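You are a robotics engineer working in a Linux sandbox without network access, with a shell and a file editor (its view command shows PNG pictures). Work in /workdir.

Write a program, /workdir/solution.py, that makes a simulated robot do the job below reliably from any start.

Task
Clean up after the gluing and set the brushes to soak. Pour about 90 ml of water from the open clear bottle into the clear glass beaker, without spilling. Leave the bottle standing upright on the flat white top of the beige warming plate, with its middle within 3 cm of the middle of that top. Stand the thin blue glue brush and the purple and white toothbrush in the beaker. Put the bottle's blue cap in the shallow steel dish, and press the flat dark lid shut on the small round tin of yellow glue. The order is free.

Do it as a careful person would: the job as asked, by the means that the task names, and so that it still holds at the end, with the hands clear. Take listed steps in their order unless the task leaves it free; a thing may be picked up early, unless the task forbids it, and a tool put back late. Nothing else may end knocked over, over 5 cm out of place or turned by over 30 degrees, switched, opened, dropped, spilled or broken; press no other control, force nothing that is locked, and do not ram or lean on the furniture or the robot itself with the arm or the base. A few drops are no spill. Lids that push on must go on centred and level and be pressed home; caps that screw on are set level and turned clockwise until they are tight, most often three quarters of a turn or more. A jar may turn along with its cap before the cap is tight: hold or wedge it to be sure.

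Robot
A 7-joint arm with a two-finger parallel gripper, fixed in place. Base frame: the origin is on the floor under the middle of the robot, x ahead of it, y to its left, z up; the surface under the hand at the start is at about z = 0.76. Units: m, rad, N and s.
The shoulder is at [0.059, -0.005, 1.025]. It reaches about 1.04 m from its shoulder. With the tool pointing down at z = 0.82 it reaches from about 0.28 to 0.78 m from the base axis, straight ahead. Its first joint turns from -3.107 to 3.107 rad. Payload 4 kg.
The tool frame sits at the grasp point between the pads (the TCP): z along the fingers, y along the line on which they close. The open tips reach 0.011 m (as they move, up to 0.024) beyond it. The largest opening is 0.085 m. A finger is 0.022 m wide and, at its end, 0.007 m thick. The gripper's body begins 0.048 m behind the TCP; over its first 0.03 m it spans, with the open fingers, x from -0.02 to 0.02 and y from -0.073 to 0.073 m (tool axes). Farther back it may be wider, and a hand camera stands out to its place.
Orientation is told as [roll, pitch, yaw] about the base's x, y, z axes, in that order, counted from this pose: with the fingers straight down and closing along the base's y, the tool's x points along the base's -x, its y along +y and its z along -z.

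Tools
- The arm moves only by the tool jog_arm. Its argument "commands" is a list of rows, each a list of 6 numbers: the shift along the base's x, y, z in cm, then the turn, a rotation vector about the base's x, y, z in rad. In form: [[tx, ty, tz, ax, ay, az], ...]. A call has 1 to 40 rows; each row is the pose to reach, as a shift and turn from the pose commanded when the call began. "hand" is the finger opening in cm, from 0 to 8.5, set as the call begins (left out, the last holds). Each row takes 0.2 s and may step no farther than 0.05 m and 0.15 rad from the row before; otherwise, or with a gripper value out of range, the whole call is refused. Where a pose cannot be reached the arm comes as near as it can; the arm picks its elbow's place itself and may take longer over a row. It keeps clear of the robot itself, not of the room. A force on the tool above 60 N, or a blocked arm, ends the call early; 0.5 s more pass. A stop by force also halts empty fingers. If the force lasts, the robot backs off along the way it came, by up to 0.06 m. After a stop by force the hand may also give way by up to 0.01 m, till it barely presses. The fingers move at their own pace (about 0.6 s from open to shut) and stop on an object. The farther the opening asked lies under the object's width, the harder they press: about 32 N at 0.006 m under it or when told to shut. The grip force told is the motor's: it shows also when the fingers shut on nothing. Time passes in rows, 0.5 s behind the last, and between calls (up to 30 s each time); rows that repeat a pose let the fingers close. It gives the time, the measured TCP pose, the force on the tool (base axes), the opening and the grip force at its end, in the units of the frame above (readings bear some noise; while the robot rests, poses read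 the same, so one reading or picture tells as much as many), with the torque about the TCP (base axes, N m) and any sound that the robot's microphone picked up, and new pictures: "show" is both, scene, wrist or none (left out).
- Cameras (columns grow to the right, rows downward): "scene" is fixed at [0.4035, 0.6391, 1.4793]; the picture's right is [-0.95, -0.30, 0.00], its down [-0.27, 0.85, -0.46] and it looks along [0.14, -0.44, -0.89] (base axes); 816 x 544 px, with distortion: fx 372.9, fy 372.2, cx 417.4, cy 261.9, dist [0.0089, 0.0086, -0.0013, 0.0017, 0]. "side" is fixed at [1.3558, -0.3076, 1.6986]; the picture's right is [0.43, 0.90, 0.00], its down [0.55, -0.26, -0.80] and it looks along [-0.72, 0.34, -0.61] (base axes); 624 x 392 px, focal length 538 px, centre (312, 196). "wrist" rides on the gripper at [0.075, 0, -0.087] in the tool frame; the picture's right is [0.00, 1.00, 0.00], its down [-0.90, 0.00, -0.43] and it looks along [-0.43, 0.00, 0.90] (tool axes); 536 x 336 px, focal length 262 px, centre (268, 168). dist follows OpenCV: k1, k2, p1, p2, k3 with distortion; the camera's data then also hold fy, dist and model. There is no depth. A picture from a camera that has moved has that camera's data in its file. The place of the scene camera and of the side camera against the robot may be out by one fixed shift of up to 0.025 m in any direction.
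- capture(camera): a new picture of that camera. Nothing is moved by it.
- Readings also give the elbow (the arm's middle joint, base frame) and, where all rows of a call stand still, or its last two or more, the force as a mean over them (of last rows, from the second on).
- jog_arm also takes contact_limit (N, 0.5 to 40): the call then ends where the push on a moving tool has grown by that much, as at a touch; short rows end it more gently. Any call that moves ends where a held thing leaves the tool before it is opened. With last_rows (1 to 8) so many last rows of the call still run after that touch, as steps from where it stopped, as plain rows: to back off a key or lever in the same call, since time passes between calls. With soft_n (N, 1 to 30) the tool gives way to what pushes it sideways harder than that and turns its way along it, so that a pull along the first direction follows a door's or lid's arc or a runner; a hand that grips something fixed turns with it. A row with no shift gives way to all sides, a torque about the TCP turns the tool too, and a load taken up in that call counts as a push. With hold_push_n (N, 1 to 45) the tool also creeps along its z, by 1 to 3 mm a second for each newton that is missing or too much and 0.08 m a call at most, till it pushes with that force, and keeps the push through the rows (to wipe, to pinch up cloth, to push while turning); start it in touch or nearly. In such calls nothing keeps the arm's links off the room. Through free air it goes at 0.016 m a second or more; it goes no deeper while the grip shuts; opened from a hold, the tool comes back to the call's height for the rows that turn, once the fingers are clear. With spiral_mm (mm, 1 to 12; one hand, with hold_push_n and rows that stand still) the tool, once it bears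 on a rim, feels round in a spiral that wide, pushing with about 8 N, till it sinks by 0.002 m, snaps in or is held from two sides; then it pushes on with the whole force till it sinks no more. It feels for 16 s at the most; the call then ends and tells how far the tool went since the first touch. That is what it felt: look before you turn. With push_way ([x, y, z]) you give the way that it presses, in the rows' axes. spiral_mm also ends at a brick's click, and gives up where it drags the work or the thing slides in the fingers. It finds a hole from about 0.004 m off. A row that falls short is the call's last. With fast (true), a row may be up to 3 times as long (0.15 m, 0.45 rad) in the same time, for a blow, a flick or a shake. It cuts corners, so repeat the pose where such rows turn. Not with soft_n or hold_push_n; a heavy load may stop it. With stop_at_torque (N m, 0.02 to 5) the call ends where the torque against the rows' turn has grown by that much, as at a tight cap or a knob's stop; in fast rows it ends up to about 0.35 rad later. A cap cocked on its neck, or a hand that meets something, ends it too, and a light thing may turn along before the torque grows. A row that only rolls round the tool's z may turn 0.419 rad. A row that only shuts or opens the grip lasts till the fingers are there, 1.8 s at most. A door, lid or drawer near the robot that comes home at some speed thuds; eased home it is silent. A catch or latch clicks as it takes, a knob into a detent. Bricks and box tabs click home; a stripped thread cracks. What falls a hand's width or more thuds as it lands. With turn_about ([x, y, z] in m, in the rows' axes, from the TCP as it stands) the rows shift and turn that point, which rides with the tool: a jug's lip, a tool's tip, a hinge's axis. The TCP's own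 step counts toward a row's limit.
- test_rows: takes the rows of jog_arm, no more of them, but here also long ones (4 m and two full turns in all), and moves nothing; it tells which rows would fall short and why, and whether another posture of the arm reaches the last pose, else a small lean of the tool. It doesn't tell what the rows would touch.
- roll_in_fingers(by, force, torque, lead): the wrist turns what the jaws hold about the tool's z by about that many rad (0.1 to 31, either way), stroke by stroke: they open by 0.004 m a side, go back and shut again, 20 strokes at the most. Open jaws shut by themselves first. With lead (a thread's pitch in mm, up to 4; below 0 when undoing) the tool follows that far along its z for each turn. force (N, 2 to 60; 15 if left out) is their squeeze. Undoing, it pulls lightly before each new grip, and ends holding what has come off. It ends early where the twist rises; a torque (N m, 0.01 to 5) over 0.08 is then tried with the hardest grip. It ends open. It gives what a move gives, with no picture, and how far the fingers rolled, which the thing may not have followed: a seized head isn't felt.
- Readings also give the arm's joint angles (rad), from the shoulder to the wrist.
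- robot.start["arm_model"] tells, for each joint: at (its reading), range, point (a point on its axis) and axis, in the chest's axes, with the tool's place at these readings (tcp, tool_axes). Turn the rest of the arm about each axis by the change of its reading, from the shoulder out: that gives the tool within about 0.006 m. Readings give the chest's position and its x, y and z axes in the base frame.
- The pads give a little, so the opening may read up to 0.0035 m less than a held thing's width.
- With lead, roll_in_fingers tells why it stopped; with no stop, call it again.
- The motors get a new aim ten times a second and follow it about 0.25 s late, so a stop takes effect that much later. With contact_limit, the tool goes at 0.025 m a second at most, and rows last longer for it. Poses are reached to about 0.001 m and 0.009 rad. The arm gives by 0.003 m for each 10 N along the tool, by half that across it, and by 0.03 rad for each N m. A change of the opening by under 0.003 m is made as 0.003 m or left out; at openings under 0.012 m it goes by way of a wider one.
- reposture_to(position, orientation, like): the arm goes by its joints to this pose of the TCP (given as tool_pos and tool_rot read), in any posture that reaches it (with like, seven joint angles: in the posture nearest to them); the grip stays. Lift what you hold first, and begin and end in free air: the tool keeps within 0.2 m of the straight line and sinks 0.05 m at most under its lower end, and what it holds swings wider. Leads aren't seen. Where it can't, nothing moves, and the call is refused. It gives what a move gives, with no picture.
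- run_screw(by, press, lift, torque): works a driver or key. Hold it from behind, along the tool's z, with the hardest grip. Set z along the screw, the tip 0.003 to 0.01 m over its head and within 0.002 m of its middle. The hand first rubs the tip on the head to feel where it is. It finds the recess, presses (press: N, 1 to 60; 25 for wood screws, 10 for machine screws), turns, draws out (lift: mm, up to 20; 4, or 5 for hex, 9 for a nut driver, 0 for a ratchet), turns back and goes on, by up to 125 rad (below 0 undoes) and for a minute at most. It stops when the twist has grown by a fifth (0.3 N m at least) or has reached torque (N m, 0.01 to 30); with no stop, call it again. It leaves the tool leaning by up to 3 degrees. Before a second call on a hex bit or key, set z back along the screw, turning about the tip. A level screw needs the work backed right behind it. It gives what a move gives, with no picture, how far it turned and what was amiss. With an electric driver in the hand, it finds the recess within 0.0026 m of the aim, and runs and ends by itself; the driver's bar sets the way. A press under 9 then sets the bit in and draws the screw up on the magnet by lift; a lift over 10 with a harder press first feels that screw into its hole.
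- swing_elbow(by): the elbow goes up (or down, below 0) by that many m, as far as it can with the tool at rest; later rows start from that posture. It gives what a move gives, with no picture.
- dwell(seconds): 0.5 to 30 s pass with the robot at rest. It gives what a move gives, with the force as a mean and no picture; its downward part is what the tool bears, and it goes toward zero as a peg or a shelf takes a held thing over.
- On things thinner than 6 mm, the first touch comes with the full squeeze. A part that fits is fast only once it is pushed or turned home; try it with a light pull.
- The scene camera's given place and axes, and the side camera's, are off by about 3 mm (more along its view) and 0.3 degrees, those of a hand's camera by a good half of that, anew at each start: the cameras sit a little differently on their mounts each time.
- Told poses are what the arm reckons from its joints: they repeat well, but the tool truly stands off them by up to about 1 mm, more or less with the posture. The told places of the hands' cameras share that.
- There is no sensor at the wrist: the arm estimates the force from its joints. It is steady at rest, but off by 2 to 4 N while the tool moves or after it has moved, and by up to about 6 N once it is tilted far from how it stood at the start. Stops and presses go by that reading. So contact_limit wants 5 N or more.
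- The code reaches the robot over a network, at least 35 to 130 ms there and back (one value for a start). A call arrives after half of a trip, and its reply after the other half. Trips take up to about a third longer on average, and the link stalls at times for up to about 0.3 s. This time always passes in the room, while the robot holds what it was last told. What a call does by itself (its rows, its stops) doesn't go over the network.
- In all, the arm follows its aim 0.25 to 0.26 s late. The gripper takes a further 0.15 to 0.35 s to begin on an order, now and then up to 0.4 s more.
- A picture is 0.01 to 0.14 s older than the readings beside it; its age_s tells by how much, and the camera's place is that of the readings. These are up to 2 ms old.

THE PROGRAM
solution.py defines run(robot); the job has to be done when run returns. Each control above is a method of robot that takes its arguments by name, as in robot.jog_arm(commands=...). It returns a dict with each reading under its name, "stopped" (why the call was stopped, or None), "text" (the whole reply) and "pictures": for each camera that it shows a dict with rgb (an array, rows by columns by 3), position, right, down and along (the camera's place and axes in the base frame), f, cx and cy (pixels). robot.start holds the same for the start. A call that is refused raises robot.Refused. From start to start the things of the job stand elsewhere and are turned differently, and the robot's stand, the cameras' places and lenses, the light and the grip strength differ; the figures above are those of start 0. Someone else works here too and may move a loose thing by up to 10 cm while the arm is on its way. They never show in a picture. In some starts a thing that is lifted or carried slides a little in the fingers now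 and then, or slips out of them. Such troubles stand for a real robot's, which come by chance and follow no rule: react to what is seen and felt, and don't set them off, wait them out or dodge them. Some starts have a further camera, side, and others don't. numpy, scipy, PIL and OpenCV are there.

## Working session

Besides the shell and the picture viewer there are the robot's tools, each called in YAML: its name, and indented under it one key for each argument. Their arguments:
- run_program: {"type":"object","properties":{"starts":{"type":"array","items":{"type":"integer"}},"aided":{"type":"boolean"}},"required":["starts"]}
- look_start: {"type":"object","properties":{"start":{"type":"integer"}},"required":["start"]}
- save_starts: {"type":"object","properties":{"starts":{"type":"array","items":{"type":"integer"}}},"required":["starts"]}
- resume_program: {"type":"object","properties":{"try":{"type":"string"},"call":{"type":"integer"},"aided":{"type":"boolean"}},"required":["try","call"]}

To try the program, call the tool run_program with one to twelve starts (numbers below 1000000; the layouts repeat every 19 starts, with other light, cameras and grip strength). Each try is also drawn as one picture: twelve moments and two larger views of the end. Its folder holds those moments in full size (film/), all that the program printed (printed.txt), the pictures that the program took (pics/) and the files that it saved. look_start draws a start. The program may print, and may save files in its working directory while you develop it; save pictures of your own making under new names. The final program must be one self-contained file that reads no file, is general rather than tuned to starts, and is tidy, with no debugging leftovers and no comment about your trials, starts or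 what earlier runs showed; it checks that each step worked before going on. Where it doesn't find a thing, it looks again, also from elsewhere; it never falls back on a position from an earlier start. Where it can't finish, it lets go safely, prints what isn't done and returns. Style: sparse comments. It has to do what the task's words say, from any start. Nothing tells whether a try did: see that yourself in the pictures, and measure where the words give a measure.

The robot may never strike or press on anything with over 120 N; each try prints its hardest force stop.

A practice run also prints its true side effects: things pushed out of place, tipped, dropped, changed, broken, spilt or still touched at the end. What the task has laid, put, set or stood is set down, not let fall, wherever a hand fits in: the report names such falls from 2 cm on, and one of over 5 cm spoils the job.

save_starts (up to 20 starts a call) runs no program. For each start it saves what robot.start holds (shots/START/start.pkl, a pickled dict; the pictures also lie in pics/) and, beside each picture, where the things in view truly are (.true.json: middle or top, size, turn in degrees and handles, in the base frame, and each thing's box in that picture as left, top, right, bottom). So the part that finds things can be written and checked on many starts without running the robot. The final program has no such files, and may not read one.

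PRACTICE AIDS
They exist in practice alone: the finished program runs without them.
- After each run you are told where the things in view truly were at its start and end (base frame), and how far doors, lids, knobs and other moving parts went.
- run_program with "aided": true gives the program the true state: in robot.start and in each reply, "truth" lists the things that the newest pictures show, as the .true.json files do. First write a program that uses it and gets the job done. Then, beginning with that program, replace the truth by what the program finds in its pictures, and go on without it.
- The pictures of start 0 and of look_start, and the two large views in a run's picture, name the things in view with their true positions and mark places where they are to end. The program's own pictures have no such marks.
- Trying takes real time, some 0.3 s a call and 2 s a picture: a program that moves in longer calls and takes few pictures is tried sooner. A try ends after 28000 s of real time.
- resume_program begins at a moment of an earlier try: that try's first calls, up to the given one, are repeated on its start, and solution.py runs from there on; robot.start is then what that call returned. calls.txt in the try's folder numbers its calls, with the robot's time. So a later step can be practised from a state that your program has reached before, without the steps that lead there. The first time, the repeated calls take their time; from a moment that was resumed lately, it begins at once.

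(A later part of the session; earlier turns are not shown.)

run_program:
  starts: [73000,73001,73002,73003,73004,73005,73006,73007,73008,73009,73010,73011]

```text
start 73000: the program ran to its end; ended at 787 s after 385 calls; force stops 0; side effects: none; picture: runs/029_start73000/film.png
truly, at the start (base frame, m): rinse bottle middle [0.311, 0.159, 0.828], turned 124.0 degrees; lab beaker middle [0.248, 0.3, 0.807], turned 59.0 degrees; warming plate top [0.497, -0.13, 0.834], turned -90.0 degrees; glue brush middle [0.557, 0.433, 0.766], turned 175.0 degrees; toothbrush middle [0.28, 0.426, 0.765], turned -157.0 degrees; cap middle [0.43, 0.42, 0.773], turned -90.0 degrees; screw dish middle [0.385, 0.3, 0.774], turned -90.0 degrees; tin of ultraviolet glue middle [0.725, 0.34, 0.77], turned -3.0 degrees; cell charger plug middle [0.218, 0.1, 0.865], turned 90.0 degrees; alcohol dish middle [0.56, 0.38, 0.844], slid to -0.0 (shut 0.0, open 0.007); glue tin lid middle [0.45, 0.19, 0.764], turned -90.0 degrees; tool pot middle [0.555, 0.188, 0.809], turned -90.0 degrees; cell charger cord middle [0.303, 0.082, 0.775]; alcohol dispenser middle [0.56, 0.38, 0.797], turned -90.0 degrees; cell charger key middle [0.548, 0.103, 0.786], slid to -0.0 (shut 0.0, open 0.002); cell charger middle [0.497, 0.07, 0.774], turned 90.0 degrees
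truly, at the end (base frame, m): rinse bottle middle [0.499, -0.13, 0.902], turned 9.0 degrees; lab beaker middle [0.248, 0.3, 0.807], turned 59.0 degrees; warming plate top [0.497, -0.13, 0.834], turned -90.0 degrees; glue brush middle [0.244, 0.309, 0.824], turned -22.0 degrees; toothbrush middle [0.227, 0.303, 0.848], turned -20.0 degrees; cap middle [0.387, 0.301, 0.782], turned 150.0 degrees; screw dish middle [0.385, 0.3, 0.774], turned -90.0 degrees; tin of ultraviolet glue middle [0.73, 0.337, 0.77], turned -4.0 degrees; cell charger plug middle [0.218, 0.1, 0.865], turned 90.0 degrees; cell charger cord middle [0.303, 0.082, 0.775]; warming plate plug middle [0.218, -0.1, 0.865], turned 90.0 degrees; black wiping cloth middle [0.345, 0.552, 0.772], its own corners [[0.283, 0.58, 0.764], [0.294, 0.529, 0.782], [0.388, 0.519, 0.791], [0.41, 0.543, 0.76]], 36% lying open
truly, parts that move: alcohol dish slides from 0 (shut) to 7 (open) mm: -0 at the start, -0 to -0 on the way, -0 at the end; cell charger key slides from 0 (shut) to 2 (open) mm: -0 at the start, -0 to -0 on the way, -0 at the end; warming plate dial turns from -90 (shut) to 90 (open) degrees: -90 at the start, -90 to -90 on the way, -90 at the end; ultraviolet box lid turns from 0 (shut) to 100 (open) degrees: -0 at the start, -0 to -0 on the way, -0 at the end; screen cleaner spray trigger turns from 0 (shut) to 20 (open) degrees: -0 at the start, -0 to -0 on the way, -0 at the end; warming plate key slides from 0 (shut) to 2 (open) mm: -0 at the start, -0 to -0 on the way, -0 at the end; ultraviolet lamp box key slides from 0 (shut) to 2 (open) mm: -0 at the start, -0 to -0 on the way, -0 at the end
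pour the water: the bottle has slid in the fingers
pour the water: the bottle has slid in the fingers
pour the water: the bottle has slid in the fingers
The job is done.

start 73001: the program ran to its end; ended at 485 s after 262 calls; force stops 0; side effects: none; picture: runs/029_start73001/film.png
truly, at the start (base frame, m): rinse bottle middle [0.4, 0.162, 0.828], turned -140.0 degrees; lab beaker middle [0.269, 0.289, 0.807], turned 74.0 degrees; warming plate top [0.547, -0.13, 0.834], turned -90.0 degrees; glue brush middle [0.543, 0.388, 0.766], turned -85.0 degrees; toothbrush middle [0.34, 0.44, 0.765], turned 0.0 degrees; cap middle [0.48, 0.42, 0.773], turned -90.0 degrees; screw dish middle [0.444, 0.306, 0.774], turned 50.0 degrees; tin of ultraviolet glue middle [0.716, 0.095, 0.77], turned 63.0 degrees; warming plate plug middle [0.268, -0.1, 0.865], turned 90.0 degrees; cell charger plug middle [0.268, 0.1, 0.865], turned 90.0 degrees; warming plate cord middle [0.358, -0.119, 0.774]; warming plate middle [0.547, -0.13, 0.797], turned 90.0 degrees; ultraviolet lamp box plug middle [0.268, -0.37, 0.865], turned 90.0 degrees; cell charger cord middle [0.353, 0.082, 0.775]; warming plate key middle [0.614, -0.052, 0.793], slid to -0.0 (shut 0.0, open 0.002)
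truly, at the end (base frame, m): rinse bottle middle [0.547, -0.128, 0.902], turned 134.0 degrees; lab beaker middle [0.269, 0.289, 0.807], turned 74.0 degrees; warming plate top [0.547, -0.13, 0.834], turned -90.0 degrees; glue brush middle [0.263, 0.295, 0.825], turned -19.0 degrees; toothbrush middle [0.246, 0.288, 0.848], turned -17.0 degrees; cap middle [0.445, 0.306, 0.782], turned 60.0 degrees; screw dish middle [0.444, 0.306, 0.774], turned 50.0 degrees; tin of ultraviolet glue middle [0.721, 0.098, 0.77], turned 64.0 degrees; cell charger plug middle [0.268, 0.1, 0.865], turned 90.0 degrees; cell charger cord middle [0.353, 0.082, 0.775]; warming plate plug middle [0.268, -0.1, 0.865], turned 90.0 degrees
truly, parts that move: warming plate key slides from 0 (shut) to 2 (open) mm: -0 at the start, -0 to -0 on the way, -0 at the end; alcohol dish slides from 0 (shut) to 7 (open) mm: -0 at the start, -0 to -0 on the way, -0 at the end; cell charger key slides from 0 (shut) to 2 (open) mm: -0 at the start, -0 to -0 on the way, -0 at the end; warming plate dial turns from -90 (shut) to 90 (open) degrees: -90 at the start, -90 to -90 on the way, -90 at the end; ultraviolet box lid turns from 0 (shut) to 100 (open) degrees: -0 at the start, -0 to -0 on the way, -0 at the end; ultraviolet lamp box key slides from 0 (shut) to 2 (open) mm: -0 at the start, -0 to -0 on the way, -0 at the end; screen cleaner spray trigger turns from 0 (shut) to 20 (open) degrees: -0 at the start, -0 to -0 on the way, -0 at the end
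The job is done.

start 73002: the program ran to its end; ended at 523 s after 278 calls; force stops 0; side effects: none; picture: runs/029_start73002/film.png
truly, at the start (base frame, m): rinse bottle middle [0.321, 0.047, 0.828], turned -15.0 degrees; lab beaker middle [0.27, 0.392, 0.807], turned -90.0 degrees; warming plate top [0.497, -0.08, 0.834], turned -90.0 degrees; glue brush middle [0.664, 0.204, 0.766], turned -52.0 degrees; toothbrush middle [0.299, 0.495, 0.765], turned 17.0 degrees; cap middle [0.43, 0.47, 0.773], turned -90.0 degrees; screw dish middle [0.329, 0.259, 0.774], turned -54.0 degrees; tin of ultraviolet glue middle [0.721, 0.338, 0.77], turned -163.0 degrees; cell charger plug middle [0.218, 0.15, 0.865], turned 90.0 degrees; alcohol dish middle [0.56, 0.43, 0.844], slid to -0.0 (shut 0.0, open 0.007); glue tin lid middle [0.45, 0.24, 0.764], turned -90.0 degrees; cell charger cord middle [0.303, 0.132, 0.775]; tool pot middle [0.555, 0.238, 0.809], turned -90.0 degrees; alcohol dispenser middle [0.56, 0.43, 0.797], turned -90.0 degrees; black wiping cloth middle [0.345, 0.602, 0.772], its own corners [[0.283, 0.63, 0.764], [0.294, 0.579, 0.782], [0.388, 0.569, 0.791], [0.41, 0.593, 0.76]], 36% lying open; cell charger middle [0.497, 0.12, 0.774], turned 90.0 degrees
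truly, at the end (base frame, m): rinse bottle middle [0.499, -0.079, 0.902], turned -90.0 degrees; lab beaker middle [0.27, 0.392, 0.807], turned -90.0 degrees; warming plate top [0.497, -0.08, 0.834], turned -90.0 degrees; glue brush middle [0.265, 0.396, 0.824], turned -18.0 degrees; toothbrush middle [0.245, 0.387, 0.848], turned -17.0 degrees; cap middle [0.329, 0.259, 0.782], turned 0.0 degrees; screw dish middle [0.329, 0.259, 0.774], turned -54.0 degrees; tin of ultraviolet glue middle [0.723, 0.334, 0.77], turned -165.0 degrees; cell charger plug middle [0.218, 0.15, 0.865], turned 90.0 degrees; cell charger cord middle [0.303, 0.132, 0.775]; black wiping cloth middle [0.345, 0.602, 0.772], its own corners [[0.283, 0.63, 0.764], [0.294, 0.579, 0.782], [0.388, 0.569, 0.791], [0.41, 0.593, 0.76]], 36% lying open; alcohol dish middle [0.56, 0.43, 0.844], slid to -0.0 (shut 0.0, open 0.007)
truly, parts that move: alcohol dish slides from 0 (shut) to 7 (open) mm: -0 at the start, -0 to -0 on the way, -0 at the end; cell charger key slides from 0 (shut) to 2 (open) mm: -0 at the start, -0 to -0 on the way, -0 at the end; warming plate dial turns from -90 (shut) to 90 (open) degrees: -90 at the start, -90 to -90 on the way, -90 at the end; ultraviolet box lid turns from 0 (shut) to 100 (open) degrees: -0 at the start, -0 to -0 on the way, -0 at the end; ultraviolet lamp box key slides from 0 (shut) to 2 (open) mm: -0 at the start, -0 to -0 on the way, -0 at the end; screen cleaner spray trigger turns from 0 (shut) to 20 (open) degrees: -0 at the start, -0 to -0 on the way, -0 at the end; warming plate key slides from 0 (shut) to 2 (open) mm: -0 at the start, -0 to -0 on the way, -0 at the end
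The job is done.

start 73003: the program ran to its end; ended at 558 s after 280 calls; force stops 0; side effects: none; picture: runs/029_start73003/film.png
truly, at the start (base frame, m): rinse bottle middle [0.264, 0.294, 0.828], turned 59.0 degrees; lab beaker middle [0.253, 0.394, 0.807], turned 179.0 degrees; warming plate top [0.497, -0.03, 0.834], turned -90.0 degrees; glue brush middle [0.475, 0.57, 0.766], turned -88.0 degrees; toothbrush middle [0.269, 0.552, 0.765], turned -144.0 degrees; cap middle [0.43, 0.52, 0.773], turned -90.0 degrees; screw dish middle [0.385, 0.4, 0.774], turned -90.0 degrees; tin of ultraviolet glue middle [0.643, 0.516, 0.77], turned -144.0 degrees; cell charger plug middle [0.218, 0.2, 0.865], turned 90.0 degrees; cell charger middle [0.497, 0.17, 0.774], turned 90.0 degrees; cell charger key middle [0.548, 0.203, 0.786], slid to -0.0 (shut 0.0, open 0.002); cell charger cord middle [0.303, 0.182, 0.775]; warming plate plug middle [0.218, 0.0, 0.865], turned 90.0 degrees; tool pot middle [0.555, 0.288, 0.809], turned -90.0 degrees; glue tin lid middle [0.45, 0.29, 0.764], turned -90.0 degrees; warming plate key middle [0.564, 0.048, 0.793], slid to -0.0 (shut 0.0, open 0.002)
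truly, at the end (base frame, m): rinse bottle middle [0.498, -0.03, 0.902], turned -46.0 degrees; lab beaker middle [0.253, 0.394, 0.807], turned 179.0 degrees; warming plate top [0.497, -0.03, 0.834], turned -90.0 degrees; glue brush middle [0.246, 0.399, 0.824], turned -18.0 degrees; toothbrush middle [0.226, 0.389, 0.848], turned -15.0 degrees; cap middle [0.385, 0.398, 0.782], turned -30.0 degrees; screw dish middle [0.385, 0.4, 0.774], turned -90.0 degrees; tin of ultraviolet glue middle [0.64, 0.518, 0.77], turned -145.0 degrees; cell charger plug middle [0.218, 0.2, 0.865], turned 90.0 degrees; cell charger cord middle [0.303, 0.182, 0.775]; warming plate plug middle [0.218, 0.0, 0.865], turned 90.0 degrees
truly, parts that move: cell charger key slides from 0 (shut) to 2 (open) mm: -0 at the start, -0 to -0 on the way, -0 at the end; warming plate key slides from 0 (shut) to 2 (open) mm: -0 at the start, -0 to -0 on the way, -0 at the end; alcohol dish slides from 0 (shut) to 7 (open) mm: -0 at the start, -0 to -0 on the way, -0 at the end; warming plate dial turns from -90 (shut) to 90 (open) degrees: -90 at the start, -90 to -90 on the way, -90 at the end; ultraviolet box lid turns from 0 (shut) to 100 (open) degrees: -0 at the start, -0 to -0 on the way, -0 at the end; ultraviolet lamp box key slides from 0 (shut) to 2 (open) mm: -0 at the start, -0 to -0 on the way, -0 at the end; screen cleaner spray trigger turns from 0 (shut) to 20 (open) degrees: -0 at the start, -0 to -0 on the way, -0 at the end
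The job is done.

start 73004: the program ran to its end; ended at 612 s after 325 calls; force stops 0; side effects: none; picture: runs/029_start73004/film.png
truly, at the start (base frame, m): rinse bottle middle [0.452, 0.37, 0.828], turned -175.0 degrees; lab beaker middle [0.219, 0.595, 0.807], turned -72.0 degrees; warming plate top [0.497, -0.08, 0.834], turned -90.0 degrees; glue brush middle [0.64, 0.461, 0.766], turned -103.0 degrees; toothbrush middle [0.286, 0.479, 0.765], turned 5.0 degrees; cap middle [0.43, 0.47, 0.773], turned -90.0 degrees; screw dish middle [0.344, 0.362, 0.774], turned 173.0 degrees; tin of ultraviolet glue middle [0.658, 0.191, 0.77], turned -89.0 degrees; warming plate plug middle [0.218, -0.05, 0.865], turned 90.0 degrees; cell charger plug middle [0.218, 0.15, 0.865], turned 90.0 degrees; warming plate middle [0.497, -0.08, 0.797], turned 90.0 degrees; warming plate cord middle [0.308, -0.069, 0.774]; warming plate dial middle [0.57, -0.058, 0.791], turned to -90.0 degrees (shut -90.0, open 90.0); cell charger cord middle [0.303, 0.132, 0.775]; cell charger middle [0.497, 0.12, 0.774], turned 90.0 degrees; ultraviolet lamp box plug middle [0.218, -0.32, 0.865], turned 90.0 degrees
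truly, at the end (base frame, m): rinse bottle middle [0.498, -0.081, 0.902], turned 110.0 degrees; lab beaker middle [0.218, 0.594, 0.807], turned -72.0 degrees; warming plate top [0.497, -0.08, 0.834], turned -90.0 degrees; glue brush middle [0.225, 0.597, 0.824], turned -176.0 degrees; toothbrush middle [0.242, 0.582, 0.848], turned -179.0 degrees; cap middle [0.344, 0.361, 0.782], turned 75.0 degrees; screw dish middle [0.344, 0.362, 0.774], turned 173.0 degrees; tin of ultraviolet glue middle [0.654, 0.19, 0.77], turned -89.0 degrees; black wiping cloth middle [0.345, 0.602, 0.772], its own corners [[0.283, 0.63, 0.764], [0.294, 0.579, 0.782], [0.388, 0.569, 0.791], [0.41, 0.593, 0.76]], 36% lying open; teal screwdriver middle [0.349, 0.805, 0.768], turned 13.0 degrees
truly, parts that move: warming plate dial turns from -90 (shut) to 90 (open) degrees: -90 at the start, -90 to -90 on the way, -90 at the end; alcohol dish slides from 0 (shut) to 7 (open) mm: -0 at the start, -0 to -0 on the way, -0 at the end; cell charger key slides from 0 (shut) to 2 (open) mm: -0 at the start, -0 to -0 on the way, -0 at the end; ultraviolet box lid turns from 0 (shut) to 100 (open) degrees: -0 at the start, -0 to -0 on the way, -0 at the end; screen cleaner spray trigger turns from 0 (shut) to 20 (open) degrees: -0 at the start, -0 to -0 on the way, -0 at the end; warming plate key slides from 0 (shut) to 2 (open) mm: -0 at the start, -0 to -0 on the way, -0 at the end; ultraviolet lamp box key slides from 0 (shut) to 2 (open) mm: -0 at the start, -0 to -0 on the way, -0 at the end
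The job is done.

start 73005: the program ran to its end; ended at 559 s after 293 calls; force stops 0; side effects: none; picture: runs/029_start73005/film.png
truly, at the start (base frame, m): rinse bottle middle [0.303, -0.398, 0.828], turned -129.0 degrees; lab beaker middle [0.271, -0.188, 0.807], turned -107.0 degrees; warming plate top [0.547, -0.53, 0.834], turned -90.0 degrees; glue brush middle [0.589, -0.134, 0.766], turned -17.0 degrees; toothbrush middle [0.34, 0.04, 0.765], turned 0.0 degrees; cap middle [0.48, 0.02, 0.773], turned -90.0 degrees; screw dish middle [0.435, -0.1, 0.774], turned -90.0 degrees; tin of ultraviolet glue middle [0.771, 0.025, 0.77], turned -119.0 degrees; cell charger plug middle [0.268, -0.3, 0.865], turned 90.0 degrees; warming plate plug middle [0.268, -0.5, 0.865], turned 90.0 degrees; cell charger cord middle [0.353, -0.318, 0.775]
truly, at the end (base frame, m): rinse bottle middle [0.55, -0.528, 0.902], turned 2.0 degrees; lab beaker middle [0.271, -0.188, 0.807], turned -107.0 degrees; warming plate top [0.547, -0.53, 0.834], turned -90.0 degrees; glue brush middle [0.263, -0.19, 0.825], turned 36.0 degrees; toothbrush middle [0.258, -0.211, 0.847], turned 37.0 degrees; cap middle [0.436, -0.099, 0.782], turned 166.0 degrees; screw dish middle [0.435, -0.1, 0.774], turned -90.0 degrees; tin of ultraviolet glue middle [0.775, 0.022, 0.77], turned -120.0 degrees; cell charger plug middle [0.268, -0.3, 0.865], turned 90.0 degrees; cell charger cord middle [0.353, -0.318, 0.775]; black wiping cloth middle [0.395, 0.152, 0.772], its own corners [[0.333, 0.18, 0.764], [0.344, 0.129, 0.782], [0.438, 0.119, 0.791], [0.46, 0.143, 0.76]], 36% lying open; warming plate plug middle [0.268, -0.5, 0.865], turned 90.0 degrees; alcohol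 dish middle [0.61, -0.02, 0.844], slid to -0.0 (shut 0.0, open 0.007)
truly, parts that move: alcohol dish slides from 0 (shut) to 7 (open) mm: -0 at the start, -0 to -0 on the way, -0 at the end; cell charger key slides from 0 (shut) to 2 (open) mm: -0 at the start, -0 to -0 on the way, -0 at the end; flex cable end turns from -100 (shut) to 100 (open) degrees: -0 at the start, -0 to -0 on the way, -0 at the end; warming plate key slides from 0 (shut) to 2 (open) mm: -0 at the start, -0 to -0 on the way, -0 at the end; warming plate dial turns from -90 (shut) to 90 (open) degrees: -90 at the start, -90 to -90 on the way, -90 at the end; screen cleaner spray trigger turns from 0 (shut) to 20 (open) degrees: -0 at the start, -0 to -0 on the way, -0 at the end; ultraviolet box lid turns from 0 (shut) to 100 (open) degrees: -0 at the start, -0 to -0 on the way, -0 at the end
The job is done.

start 73006: the program ran to its end; ended at 480 s after 262 calls; force stops 0; side effects: none; picture: runs/029_start73006/film.png
truly, at the start (base frame, m): rinse bottle middle [0.385, -0.215, 0.828], turned -118.0 degrees; lab beaker middle [0.295, 0.12, 0.807], turned -135.0 degrees; warming plate top [0.547, -0.33, 0.834], turned -90.0 degrees; glue brush middle [0.595, 0.1, 0.766], turned 13.0 degrees; toothbrush middle [0.339, 0.266, 0.765], turned -4.0 degrees; cap middle [0.48, 0.22, 0.773], turned -90.0 degrees; screw dish middle [0.435, 0.1, 0.774], turned -90.0 degrees; tin of ultraviolet glue middle [0.815, 0.188, 0.77], turned -60.0 degrees; cell charger plug middle [0.268, -0.1, 0.865], turned 90.0 degrees; warming plate plug middle [0.268, -0.3, 0.865], turned 90.0 degrees; cell charger cord middle [0.353, -0.118, 0.775]; glue tin lid middle [0.5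, -0.01, 0.764], turned -90.0 degrees; cell charger middle [0.547, -0.13, 0.774], turned 90.0 degrees; tool pot middle [0.605, -0.012, 0.809], turned -90.0 degrees; cell charger key middle [0.598, -0.097, 0.786], slid to -0.0 (shut 0.0, open 0.002)
truly, at the end (base frame, m): rinse bottle middle [0.55, -0.331, 0.902], turned -66.0 degrees; lab beaker middle [0.295, 0.12, 0.807], turned -135.0 degrees; warming plate top [0.547, -0.33, 0.834], turned -90.0 degrees; glue brush middle [0.29, 0.126, 0.826], turned -44.0 degrees; toothbrush middle [0.272, 0.126, 0.848], turned -41.0 degrees; cap middle [0.434, 0.099, 0.782], turned -60.0 degrees; screw dish middle [0.435, 0.1, 0.774], turned -90.0 degrees; tin of ultraviolet glue middle [0.818, 0.183, 0.77], turned -59.0 degrees; cell charger plug middle [0.268, -0.1, 0.865], turned 90.0 degrees; black wiping cloth middle [0.395, 0.352, 0.772], its own corners [[0.333, 0.38, 0.764], [0.344, 0.329, 0.782], [0.438, 0.319, 0.791], [0.46, 0.343, 0.76]], 36% lying open; alcohol dish middle [0.61, 0.18, 0.844], slid to -0.0 (shut 0.0, open 0.007); cell charger cord middle [0.353, -0.118, 0.775]; alcohol dispenser middle [0.61, 0.18, 0.797], turned -90.0 degrees
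truly, parts that move: cell charger key slides from 0 (shut) to 2 (open) mm: -0 at the start, -0 to -0 on the way, -0 at the end; alcohol dish slides from 0 (shut) to 7 (open) mm: -0 at the start, -0 to -0 on the way, -0 at the end; warming plate dial turns from -90 (shut) to 90 (open) degrees: -90 at the start, -90 to -90 on the way, -90 at the end; ultraviolet box lid turns from 0 (shut) to 100 (open) degrees: -0 at the start, -0 to -0 on the way, -0 at the end; flex cable end turns from -100 (shut) to 100 (open) degrees: -0 at the start, -0 to -0 on the way, -0 at the end; screen cleaner spray trigger turns from 0 (shut) to 20 (open) degrees: -0 at the start, -0 to -0 on the way, -0 at the end; warming plate key slides from 0 (shut) to 2 (open) mm: -0 at the start, -0 to -0 on the way, -0 at the end; ultraviolet lamp box key slides from 0 (shut) to 2 (open) mm: -0 at the start, -0 to -0 on the way, -0 at the end
The job is done.

start 73007: the program ran to its end; ended at 576 s after 298 calls; force stops 0; side effects: none; picture: runs/029_start73007/film.png
truly, at the start (base frame, m): rinse bottle middle [0.326, 0.062, 0.828], turned -62.0 degrees; lab beaker middle [0.33, 0.221, 0.807], turned -178.0 degrees; warming plate top [0.597, -0.28, 0.834], turned -90.0 degrees; glue brush middle [0.765, 0.251, 0.766], turned -132.0 degrees; toothbrush middle [0.39, 0.29, 0.765], turned 0.0 degrees; cap middle [0.53, 0.27, 0.773], turned -90.0 degrees; screw dish middle [0.443, 0.049, 0.774], turned 9.0 degrees; tin of ultraviolet glue middle [0.766, -0.011, 0.77], turned 38.0 degrees; cell charger plug middle [0.318, -0.05, 0.865], turned 90.0 degrees; cell charger cord middle [0.403, -0.069, 0.775]; glue tin lid middle [0.55, 0.04, 0.764], turned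 -90.0 degrees; alcohol dish middle [0.66, 0.23, 0.844], slid to -0.0 (shut 0.0, open 0.007)
truly, at the end (base frame, m): rinse bottle middle [0.598, -0.279, 0.902], turned -2.0 degrees; lab beaker middle [0.33, 0.221, 0.807], turned -178.0 degrees; warming plate top [0.597, -0.28, 0.834], turned -90.0 degrees; glue brush middle [0.321, 0.224, 0.825], turned -57.0 degrees; toothbrush middle [0.325, 0.246, 0.85], turned -47.0 degrees; cap middle [0.444, 0.051, 0.782], turned -165.0 degrees; screw dish middle [0.443, 0.049, 0.774], turned 9.0 degrees; tin of ultraviolet glue middle [0.768, -0.006, 0.77], turned 37.0 degrees; cell charger plug middle [0.318, -0.05, 0.865], turned 90.0 degrees; black wiping cloth middle [0.445, 0.402, 0.772], its own corners [[0.383, 0.43, 0.764], [0.394, 0.379, 0.782], [0.488, 0.369, 0.791], [0.51, 0.393, 0.76]], 36% lying open; cell charger cord middle [0.403, -0.069, 0.775]
truly, parts that move: alcohol dish slides from 0 (shut) to 7 (open) mm: -0 at the start, -0 to -0 on the way, -0 at the end; cell charger key slides from 0 (shut) to 2 (open) mm: -0 at the start, -0 to -0 on the way, -0 at the end; ultraviolet box lid turns from 0 (shut) to 100 (open) degrees: -0 at the start, -0 to -0 on the way, -0 at the end; warming plate dial turns from -90 (shut) to 90 (open) degrees: -90 at the start, -90 to -90 on the way, -90 at the end; warming plate key slides from 0 (shut) to 2 (open) mm: -0 at the start, -0 to -0 on the way, -0 at the end; screen cleaner spray trigger turns from 0 (shut) to 20 (open) degrees: -0 at the start, -0 to -0 on the way, -0 at the end; ultraviolet lamp box key slides from 0 (shut) to 2 (open) mm: -0 at the start, -0 to -0 on the way, -0 at the end
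The job is done.

start 73008: the program ran to its end; ended at 517 s after 267 calls; force stops 0; side effects: none; picture: runs/029_start73008/film.png
truly, at the start (base frame, m): rinse bottle middle [0.306, 0.19, 0.828], turned 71.0 degrees; lab beaker middle [0.269, 0.357, 0.807], turned -60.0 degrees; warming plate top [0.547, -0.13, 0.834], turned -90.0 degrees; glue brush middle [0.584, 0.278, 0.766], turned 0.0 degrees; toothbrush middle [0.34, 0.44, 0.765], turned 0.0 degrees; cap middle [0.48, 0.42, 0.773], turned -90.0 degrees; screw dish middle [0.394, 0.312, 0.774], turned -105.0 degrees; tin of ultraviolet glue middle [0.76, 0.137, 0.77], turned -55.0 degrees; cell charger plug middle [0.268, 0.1, 0.865], turned 90.0 degrees
truly, at the end (base frame, m): rinse bottle middle [0.546, -0.13, 0.902], turned 161.0 degrees; lab beaker middle [0.269, 0.357, 0.807], turned -60.0 degrees; warming plate top [0.547, -0.13, 0.834], turned -90.0 degrees; glue brush middle [0.262, 0.366, 0.827], turned -18.0 degrees; toothbrush middle [0.246, 0.356, 0.846], turned -13.0 degrees; cap middle [0.394, 0.312, 0.782], turned 180.0 degrees; screw dish middle [0.394, 0.312, 0.774], turned -105.0 degrees; tin of ultraviolet glue middle [0.759, 0.133, 0.77], turned -54.0 degrees; cell charger plug middle [0.268, 0.1, 0.865], turned 90.0 degrees; cell charger cord middle [0.353, 0.082, 0.775]; black wiping cloth middle [0.395, 0.552, 0.772], its own corners [[0.333, 0.58, 0.764], [0.344, 0.529, 0.782], [0.438, 0.519, 0.791], [0.46, 0.543, 0.76]], 36% lying open
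truly, parts that move: alcohol dish slides from 0 (shut) to 7 (open) mm: -0 at the start, -0 to -0 on the way, -0 at the end; cell charger key slides from 0 (shut) to 2 (open) mm: -0 at the start, -0 to -0 on the way, -0 at the end; warming plate dial turns from -90 (shut) to 90 (open) degrees: -90 at the start, -90 to -90 on the way, -90 at the end; ultraviolet box lid turns from 0 (shut) to 100 (open) degrees: -0 at the start, -0 to -0 on the way, -0 at the end; screen cleaner spray trigger turns from 0 (shut) to 20 (open) degrees: -0 at the start, -0 to -0 on the way, -0 at the end; warming plate key slides from 0 (shut) to 2 (open) mm: -0 at the start, -0 to -0 on the way, -0 at the end; ultraviolet lamp box key slides from 0 (shut) to 2 (open) mm: -0 at the start, -0 to -0 on the way, -0 at the end
The job is done.

start 73009: the program ran to its end; ended at 562 s after 284 calls; force stops 0; side effects: none; picture: runs/029_start73009/film.png
truly, at the start (base frame, m): rinse bottle middle [0.345, 0.227, 0.828], turned -66.0 degrees; lab beaker middle [0.235, 0.367, 0.807], turned 164.0 degrees; warming plate top [0.497, -0.08, 0.834], turned -90.0 degrees; glue brush middle [0.631, 0.4, 0.766], turned -103.0 degrees; toothbrush middle [0.287, 0.499, 0.765], turned -177.0 degrees; cap middle [0.43, 0.47, 0.773], turned -90.0 degrees; screw dish middle [0.365, 0.381, 0.774], turned -94.0 degrees; tin of ultraviolet glue middle [0.725, 0.298, 0.77], turned 72.0 degrees; cell charger plug middle [0.218, 0.15, 0.865], turned 90.0 degrees
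truly, at the end (base frame, m): rinse bottle middle [0.502, -0.075, 0.902], turned -150.0 degrees; lab beaker middle [0.235, 0.367, 0.807], turned 164.0 degrees; warming plate top [0.497, -0.08, 0.834], turned -90.0 degrees; glue brush middle [0.228, 0.373, 0.825], turned -19.0 degrees; toothbrush middle [0.208, 0.366, 0.847], turned -19.0 degrees; cap middle [0.367, 0.38, 0.782], turned 75.0 degrees; screw dish middle [0.365, 0.381, 0.774], turned -94.0 degrees; tin of ultraviolet glue middle [0.73, 0.299, 0.77], turned 74.0 degrees; cell charger plug middle [0.218, 0.15, 0.865], turned 90.0 degrees; cell charger cord middle [0.303, 0.132, 0.775]; warming plate plug middle [0.218, -0.05, 0.865], turned 90.0 degrees; black wiping cloth middle [0.345, 0.602, 0.772], its own corners [[0.283, 0.63, 0.764], [0.294, 0.579, 0.782], [0.388, 0.569, 0.791], [0.41, 0.593, 0.76]], 36% lying open
truly, parts that move: alcohol dish slides from 0 (shut) to 7 (open) mm: -0 at the start, -0 to -0 on the way, -0 at the end; cell charger key slides from 0 (shut) to 2 (open) mm: -0 at the start, -0 to -0 on the way, -0 at the end; warming plate dial turns from -90 (shut) to 90 (open) degrees: -90 at the start, -90 to -90 on the way, -90 at the end; ultraviolet box lid turns from 0 (shut) to 100 (open) degrees: -0 at the start, -0 to -0 on the way, -0 at the end; screen cleaner spray trigger turns from 0 (shut) to 20 (open) degrees: -0 at the start, -0 to -0 on the way, -0 at the end; warming plate key slides from 0 (shut) to 2 (open) mm: -0 at the start, -0 to -0 on the way, -0 at the end; ultraviolet lamp box key slides from 0 (shut) to 2 (open) mm: -0 at the start, -0 to -0 on the way, -0 at the end
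The job is done.

start 73010: the program ran to its end; ended at 490 s after 262 calls; force stops 0; side effects: none; picture: runs/029_start73010/film.png
truly, at the start (base frame, m): rinse bottle middle [0.225, 0.214, 0.828], turned -115.0 degrees; lab beaker middle [0.254, 0.345, 0.807], turned 69.0 degrees; warming plate top [0.497, -0.13, 0.834], turned -90.0 degrees; glue brush middle [0.546, 0.294, 0.766], turned -13.0 degrees; toothbrush middle [0.29, 0.44, 0.765], turned 0.0 degrees; cap middle [0.43, 0.42, 0.773], turned -90.0 degrees; screw dish middle [0.385, 0.3, 0.774], turned -90.0 degrees; tin of ultraviolet glue middle [0.659, 0.194, 0.77], turned 85.0 degrees; cell charger plug middle [0.218, 0.1, 0.865], turned 90.0 degrees; tool pot middle [0.555, 0.188, 0.809], turned -90.0 degrees; glue tin lid middle [0.45, 0.19, 0.764], turned -90.0 degrees; cell charger key middle [0.548, 0.103, 0.786], slid to -0.0 (shut 0.0, open 0.002); cell charger cord middle [0.303, 0.082, 0.775]; cell charger middle [0.497, 0.07, 0.774], turned 90.0 degrees; alcohol dish middle [0.56, 0.38, 0.844], slid to -0.0 (shut 0.0, open 0.007); warming plate plug middle [0.218, -0.1, 0.865], turned 90.0 degrees
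truly, at the end (base frame, m): rinse bottle middle [0.497, -0.13, 0.902], turned -7.0 degrees; lab beaker middle [0.254, 0.345, 0.807], turned 69.0 degrees; warming plate top [0.497, -0.13, 0.834], turned -90.0 degrees; glue brush middle [0.249, 0.352, 0.824], turned -11.0 degrees; toothbrush middle [0.276, 0.333, 0.847], turned 164.0 degrees; cap middle [0.386, 0.302, 0.782], turned -180.0 degrees; screw dish middle [0.385, 0.3, 0.774], turned -90.0 degrees; tin of ultraviolet glue middle [0.657, 0.198, 0.77], turned 84.0 degrees; cell charger plug middle [0.218, 0.1, 0.865], turned 90.0 degrees; black wiping cloth middle [0.345, 0.552, 0.772], its own corners [[0.283, 0.58, 0.764], [0.294, 0.529, 0.782], [0.388, 0.519, 0.791], [0.41, 0.543, 0.76]], 36% lying open; cell charger cord middle [0.303, 0.082, 0.775]; alcohol dish middle [0.56, 0.38, 0.844], slid to -0.0 (shut 0.0, open 0.007)
truly, parts that move: cell charger key slides from 0 (shut) to 2 (open) mm: -0 at the start, -0 to -0 on the way, -0 at the end; alcohol dish slides from 0 (shut) to 7 (open) mm: -0 at the start, -0 to -0 on the way, -0 at the end; warming plate dial turns from -90 (shut) to 90 (open) degrees: -90 at the start, -90 to -90 on the way, -90 at the end; ultraviolet box lid turns from 0 (shut) to 100 (open) degrees: -0 at the start, -0 to -0 on the way, -0 at the end; screen cleaner spray trigger turns from 0 (shut) to 20 (open) degrees: -0 at the start, -0 to -0 on the way, -0 at the end; warming plate key slides from 0 (shut) to 2 (open) mm: -0 at the start, -0 to -0 on the way, -0 at the end; ultraviolet lamp box key slides from 0 (shut) to 2 (open) mm: -0 at the start, -0 to -0 on the way, -0 at the end
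The job is done.

start 73011: the program ran to its end; ended at 550 s after 285 calls; force stops 0; side effects: none; picture: runs/029_start73011/film.png
truly, at the start (base frame, m): rinse bottle middle [0.294, 0.208, 0.828], turned 48.0 degrees; lab beaker middle [0.293, 0.346, 0.807], turned -147.0 degrees; warming plate top [0.547, -0.13, 0.834], turned -90.0 degrees; glue brush middle [0.679, 0.373, 0.766], turned -89.0 degrees; toothbrush middle [0.351, 0.471, 0.765], turned -9.0 degrees; cap middle [0.48, 0.42, 0.773], turned -90.0 degrees; screw dish middle [0.439, 0.318, 0.774], turned -82.0 degrees; tin of ultraviolet glue middle [0.801, 0.138, 0.77], turned 84.0 degrees; cell charger plug middle [0.268, 0.1, 0.865], turned 90.0 degrees; black wiping cloth middle [0.395, 0.552, 0.772], its own corners [[0.333, 0.58, 0.764], [0.344, 0.529, 0.782], [0.438, 0.519, 0.791], [0.46, 0.543, 0.76]], 36% lying open; alcohol dish middle [0.61, 0.38, 0.844], slid to -0.0 (shut 0.0, open 0.007); cell charger cord middle [0.353, 0.082, 0.775]; glue tin lid middle [0.5, 0.19, 0.764], turned -90.0 degrees
truly, at the end (base frame, m): rinse bottle middle [0.548, -0.133, 0.902], turned 135.0 degrees; lab beaker middle [0.293, 0.346, 0.807], turned -147.0 degrees; warming plate top [0.547, -0.13, 0.834], turned -90.0 degrees; glue brush middle [0.297, 0.338, 0.825], turned 169.0 degrees; toothbrush middle [0.272, 0.361, 0.847], turned -19.0 degrees; cap middle [0.439, 0.318, 0.782], turned -31.0 degrees; screw dish middle [0.439, 0.318, 0.774], turned -82.0 degrees; tin of ultraviolet glue middle [0.801, 0.133, 0.77], turned 82.0 degrees; cell charger plug middle [0.268, 0.1, 0.865], turned 90.0 degrees; black wiping cloth middle [0.395, 0.552, 0.772], its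 own corners [[0.333, 0.58, 0.764], [0.344, 0.529, 0.782], [0.438, 0.519, 0.791], [0.46, 0.543, 0.76]], 36% lying open; cell charger cord middle [0.353, 0.082, 0.775]
truly, parts that move: alcohol dish slides from 0 (shut) to 7 (open) mm: -0 at the start, -0 to -0 on the way, -0 at the end; cell charger key slides from 0 (shut) to 2 (open) mm: -0 at the start, -0 to -0 on the way, -0 at the end; warming plate dial turns from -90 (shut) to 90 (open) degrees: -90 at the start, -90 to -90 on the way, -90 at the end; ultraviolet box lid turns from 0 (shut) to 100 (open) degrees: -0 at the start, -0 to -0 on the way, -0 at the end; screen cleaner spray trigger turns from 0 (shut) to 20 (open) degrees: -0 at the start, -0 to -0 on the way, -0 at the end; warming plate key slides from 0 (shut) to 2 (open) mm: -0 at the start, -0 to -0 on the way, -0 at the end; ultraviolet lamp box key slides from 0 (shut) to 2 (open) mm: -0 at the start, -0 to -0 on the way, -0 at the end
The job is done.
```

```bash
cd /workdir; cat t93.py; grep -n "def fit_bottle" -A62 src/d_find.py; awk '{printf "%s %s %s;", $1,$2,substr($4,1,3)}' runs/029_start73000/calls.txt | cut -c480-4200
```

```text
from cl import *
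from mont import mont
run,s=sys.argv[1],int(sys.argv[2]); V=clean(run,s); calls=list(map(int,sys.argv[3:]))
held=compose(inverse((.068*UP,hand_frame(0.,.96))),(np.zeros(3),np.eye(3))); ims=[]; h0=held
for n in V:
    if n<calls[0] or n>calls[-1]: continue
    v=V[n]; pose=v.shot[1]; new=fit_bottle(v,pose,held); held=new or held; c=compose(pose,held)
    if new or n in calls: print(n,new is not None,'tcp in bottle',(1000*inverse(held)[0]).round(1),'pivot %.2f'%turn_of(held[1]@h0[1].T)[1],'tilt %.2f'%np.arccos(min(1,c[1][2,2])),'up in tool',(UP@pose[1]).round(2))
    if n in calls:
        im=np.ascontiguousarray(np.uint8(v.rgb[...,::-1]))
        for r,h in (.0184,.136),(.035,.088),(.035,0):
            for q in v.pixels(placed(c,circle(r,h,40))): cv2.circle(im,tuple(np.int32(np.clip(q,-999,999))),1,(0,255,255))
        cv2.putText(im,str(n),(5,20),0,0.6,(0,255,255),1); ims.append(im[:,68:-68])
cv2.imwrite('v/s.jpg',mont(ims,3),[1,93])
335:def fit_bottle(view, tool, held):
336-    """How the bottle truly sits in the fingers, by the dark ring of its mouth; None if that isn't seen."""
337-    mouth = placed(held, ROUND["bottle"].height * UP)
338-    grey = np.log(cv2.GaussianBlur(view.rgb.mean(-1), (0, 0), 1.0) + 10)
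339-
340-    def rings(offsets, radii):
341-        points = np.concatenate([circle(radius, 0.0) for radius in radii]) @ flipped(about_y(offsets[..., 3]) @ held[1])
342-        points = placed(tool, points + (mouth + offsets[..., :3] @ CAMERA_AXES)[..., None, :])
343-        return points.reshape(offsets.shape[:-1] + (len(radii), -1, 3))
344-
345-    def merit(trials, margin):
346-        levels = view.at(grey, rings(trials, np.add.outer(MOUTH, [-margin, margin]).ravel()))
347-        darkness = np.tanh((levels[:, [0, 3]] - levels[:, [1, 2]]) / 0.15).mean((1, 2))
348-        at_pads = trials[:, :3] @ CAMERA_AXES + mouth - about_y(trials[:, 3]) @ mouth
349-        return darkness - 8 * norm(at_pads) - 0.15 * np.abs(trials[:, 3])
350-
351-    along, across, aside, angle = grid(np.arange(-10, 4) * 0.003, np.arange(-3, 4) * 0.004, [-0.001, 0, 0.001],
352-                                       np.arange(-40, 26) * 0.018)
353-    axes = np.array([held[1][:, 2], np.cross([0, 1, 0], held[1][:, 2]), [0, 1, 0]])
354-    trials = np.c_[(about_y(angle) @ mouth - mouth + np.c_[along, across, aside] @ axes) @ CAMERA_AXES.T, angle]
355-    trials = trials[np.argsort(-merit(trials, 0.0008))[:8]]
356-    steps = np.array([0.001, 0.001, 0.003, 0.1]) * np.stack(grid(*[np.arange(-2, 3)] * 4), -1)
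357-    for scale, margin in (0.4, 0.0005), (0.15, 0.0003):
358-        trials = (trials[:, None] + scale * steps).reshape(-1, 4)
359-        trials = trials[np.argsort(-merit(trials, margin))[:3]]
360-    more, _ = trace(view, lambda o: rings(trials[0] + o, MOUTH), np.array([0.001, 0.001, 0.002, 0.05]), (2.4, 1.6))
361-    offsets = trials[0] + more
362-    shift, spin = offsets[:3] @ CAMERA_AXES, about_y(offsets[3])
363-    moved, still = merit(np.array([offsets, np.zeros(4)]), 0.0005)
364-    if max(moved, still) < 0.3:
365-        return None
366-    if moved < still + 0.1 or norm(np.cross(shift, unit(mouth - CAMERA_AT))) < 0.002:
367-        return held
368-    return mouth + shift + spin @ (held[0] - mouth), spin @ held[1]
369-
370-
371-def fit_ring(view, xy, radius, height):
372-    """Middle of a level ring, more exactly."""
373-    offsets, share = trace(view, lambda o: at_height(xy + o[:2], 0.0) + circle(radius + o[2], height, 72),
374-                           np.full(3, 0.002), (2.4, 1.6, 1.6))
375-    return xy + offsets[:2] if share > 0.4 else xy
376-
377-
378-# ---------------------------------------------------------------- water
379-
380-BORE, BEAKER_WALL, BEAKER_FLOOR = 0.0326, 0.0345, 0.002
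381-LIP = np.array([0.018, 0.0, 0.136])
382-TILTS = np.arange(0.7, 1.91, 0.01)
383-
384-
385-def volume_left(tilt):
386-    """The ml that the bottle keeps at this tilt."""
387-    x, z = grid(np.arange(-0.03275, 0.033, 0.0005), np.arange(0.00325, 0.136, 0.0005))
388-    width = 2 * np.sqrt(np.maximum(np.interp(z, [0.088, 0.112], [0.033, 0.0155]) ** 2 - x ** 2, 0))
389-    weir = max(h * np.cos(tilt) - 0.0155 * np.sin(tilt) for h in (0.112, 0.136)) + 0.001
390-    return 0.25 * (width * ramp(weir - z * np.cos(tilt) + x * np.sin(tilt), -0.0005, 0.0005)).sum()
391-
392-
393-VOLUMES = np.array([volume_left(tilt) for tilt in TILTS])
394-
395-
396-def volume_at(tilt):
397-    return float(np.interp(tilt, TILTS, VOLUMES))
42 84.0 rep;43 86.1 jog;44 86.2 cap;45 87.6 jog;46 87.7 cap;47 90.7 jog;48 92.9 jog;49 94.9 jog;50 97.3 jog;51 97.4 cap;52 101.5 jog;53 103.1 jog;54 103.2 cap;55 106.4 jog;56 107.4 jog;57 109.8 jog;58 111.0 jog;59 112.8 jog;60 116.0 jog;61 118.5 jog;62 118.6 cap;63 120.0 jog;64 122.6 jog;65 124.8 jog;66 126.9 jog;67 128.7 jog;68 130.5 jog;69 140.5 rep;70 142.6 jog;71 142.7 cap;72 144.1 jog;73 144.2 cap;74 147.1 jog;75 149.3 jog;76 151.4 jog;77 153.8 jog;78 153.9 cap;79 158.1 jog;80 159.7 jog;81 159.8 cap;82 163.0 jog;83 165.4 jog;84 165.6 cap;85 167.6 jog;86 167.7 cap;87 169.3 dwe;88 169.4 cap;89 171.2 jog;90 171.3 cap;91 173.0 dwe;92 173.1 cap;93 174.7 jog;94 174.8 cap;95 176.4 dwe;96 176.5 cap;97 178.0 jog;98 178.1 cap;99 179.8 dwe;100 179.9 cap;101 181.4 jog;102 181.5 cap;103 183.1 dwe;104 183.2 cap;105 184.7 jog;106 184.9 cap;107 186.5 dwe;108 186.6 cap;109 188.2 jog;110 188.3 cap;111 189.9 dwe;112 190.1 cap;113 191.7 jog;114 191.8 cap;115 193.4 dwe;116 193.6 cap;117 195.2 jog;118 195.4 cap;119 197.0 dwe;120 197.1 cap;121 198.7 jog;122 198.8 cap;123 200.4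 dwe;124 200.5 cap;125 202.0 jog;126 202.1 cap;127 203.8 dwe;128 203.9 cap;129 205.4 jog;130 205.5 cap;131 207.1 dwe;132 207.2 cap;133 208.8 jog;134 208.9 cap;135 210.5 dwe;136 210.6 cap;137 215.7 jog;138 220.3 dwe;139 224.5 jog;140 227.3 jog;141 228.9 dwe;142 229.0 cap;143 232.2 jog;144 233.2 jog;145 235.4 jog;146 236.6 jog;147 238.4 jog;148 241.4 jog;149 243.8 jog;150 243.9 cap;151 245.7 jog;152 247.7 jog;153 249.9 jog;154 251.9 jog;155 253.7 jog;156 255.6 jog;157 265.2 rep;158 267.3 jog;159 267.4 cap;160 268.8 jog;161 268.9 cap;162 271.9 jog;163 274.3 jog;164 276.3 jog;165 278.7 jog;166 278.8 cap;167 282.8 jog;168 284.4 jog;169 284.5 cap;170 287.6 jog;171 291.5 jog;172 291.6 cap;173 297.3 jog;174 301.9 dwe;175 306.1 jog;176 308.9 jog;177 310.6 dwe;178 310.7 cap;179 313.8 jog;180 317.8 jog;181 317.9 cap;182 322.0 jog;183 324.4 jog;184 325.6 jog;185 327.4 jog;186 330.4 jog;187 332.8 jog;188 332.9 cap;189 334.6 jog;190 337.2 jog;191 339.4 jog;192 341.4 jog;193 343.2 jog;194 345.0 jog;195 346.3 rep;196 348.3 jog;197 348.4 cap;198 349.8 jog;199 349.9 cap;200 352.9 jog;201 355.1 jog;202 357.1 jog;203 359.5 jog;204 359.6 cap;205 364.3 jog;206 366.2 jog;207 366.3 cap;208 368.0 jog;209 370.7 jog;210 372.9 jog;211 374.9 jog;212 376.5 jog;213 382.5 rep;214 382.6 cap;215 384.2 jog;216 384.3 cap;217 388.0 jog;218 392.3 rep;219 394.5 jog;220 394.7 cap;221 396.9 jog;222 400.4 jog;223 402.6 jog;224 404.4 jog;225 406.6 jog;226 411.8 jog;227 413.2 jog;228 413.3 cap;229 414.8 jog;230 416.0 jog;231 418.1 jog;232 420.3 jog;233 421.5 jog;234 422.9 jog;235 424.3 jog;236 429.4 jog;237 430.4 jog;238 432.6 jog;239 436.0 rep;240 436.1 cap;241 437.8 jog;242 437.9 cap;243 441.8 jog;244 446.6 rep;245 448.8 jog;246 448.9 cap;247 450.8 jog;248 454.2 jog;249 456.7 jog;250 458.5 jog;251 461.1 jog;252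 465.7 jog;253 467.1 jog;254 467.2 cap;255 468.7 jog;256 475.9 jog;257 477.7 jog;258 478.8 jog;259 481.0 jog;260 482.2 jog;261 483.4 jog;262 484.8 jog;263 489.4 jog;264 490.8 jog;265 493.1 jog;266 498.7 rep;267 498.8 cap;268 500.5 jog;269 500.6 cap;270 502.8 jog;271 524.5 rep;272 526.4 jog;273 526.5 cap;274 527.8 jog;275 527.9 cap;276 530.8 jog;277 533.0 jog;278 535.0 jog;279 536.8 jog;280 536.9 cap;281 543.2 jog;282 544.8 jog;283 545.0 cap;284 548.3 jog;285 552.3 jog;286 552.4 cap;287 558.1 jog;288 562.7 dwe;289 566.9 jog;290 569.7 jog;291 571.3 dwe;292 571.5 cap;293 573.7 jog;294 578.7 jog;295 580.5 jog;296 580.6 cap;297 582.3 jog;298 585.0 jog;299 587.2 jog;300 589.2 jog;301 591.0 jog;302 597.3 rep;303 597.4 cap;304 599.0 jog;305 599.1 cap;306 602.6 rep;307 602.7 cap;308 604.3 jog;309 604.4 cap;310 608.2 rep;311 608.3 cap;312 609.9
```

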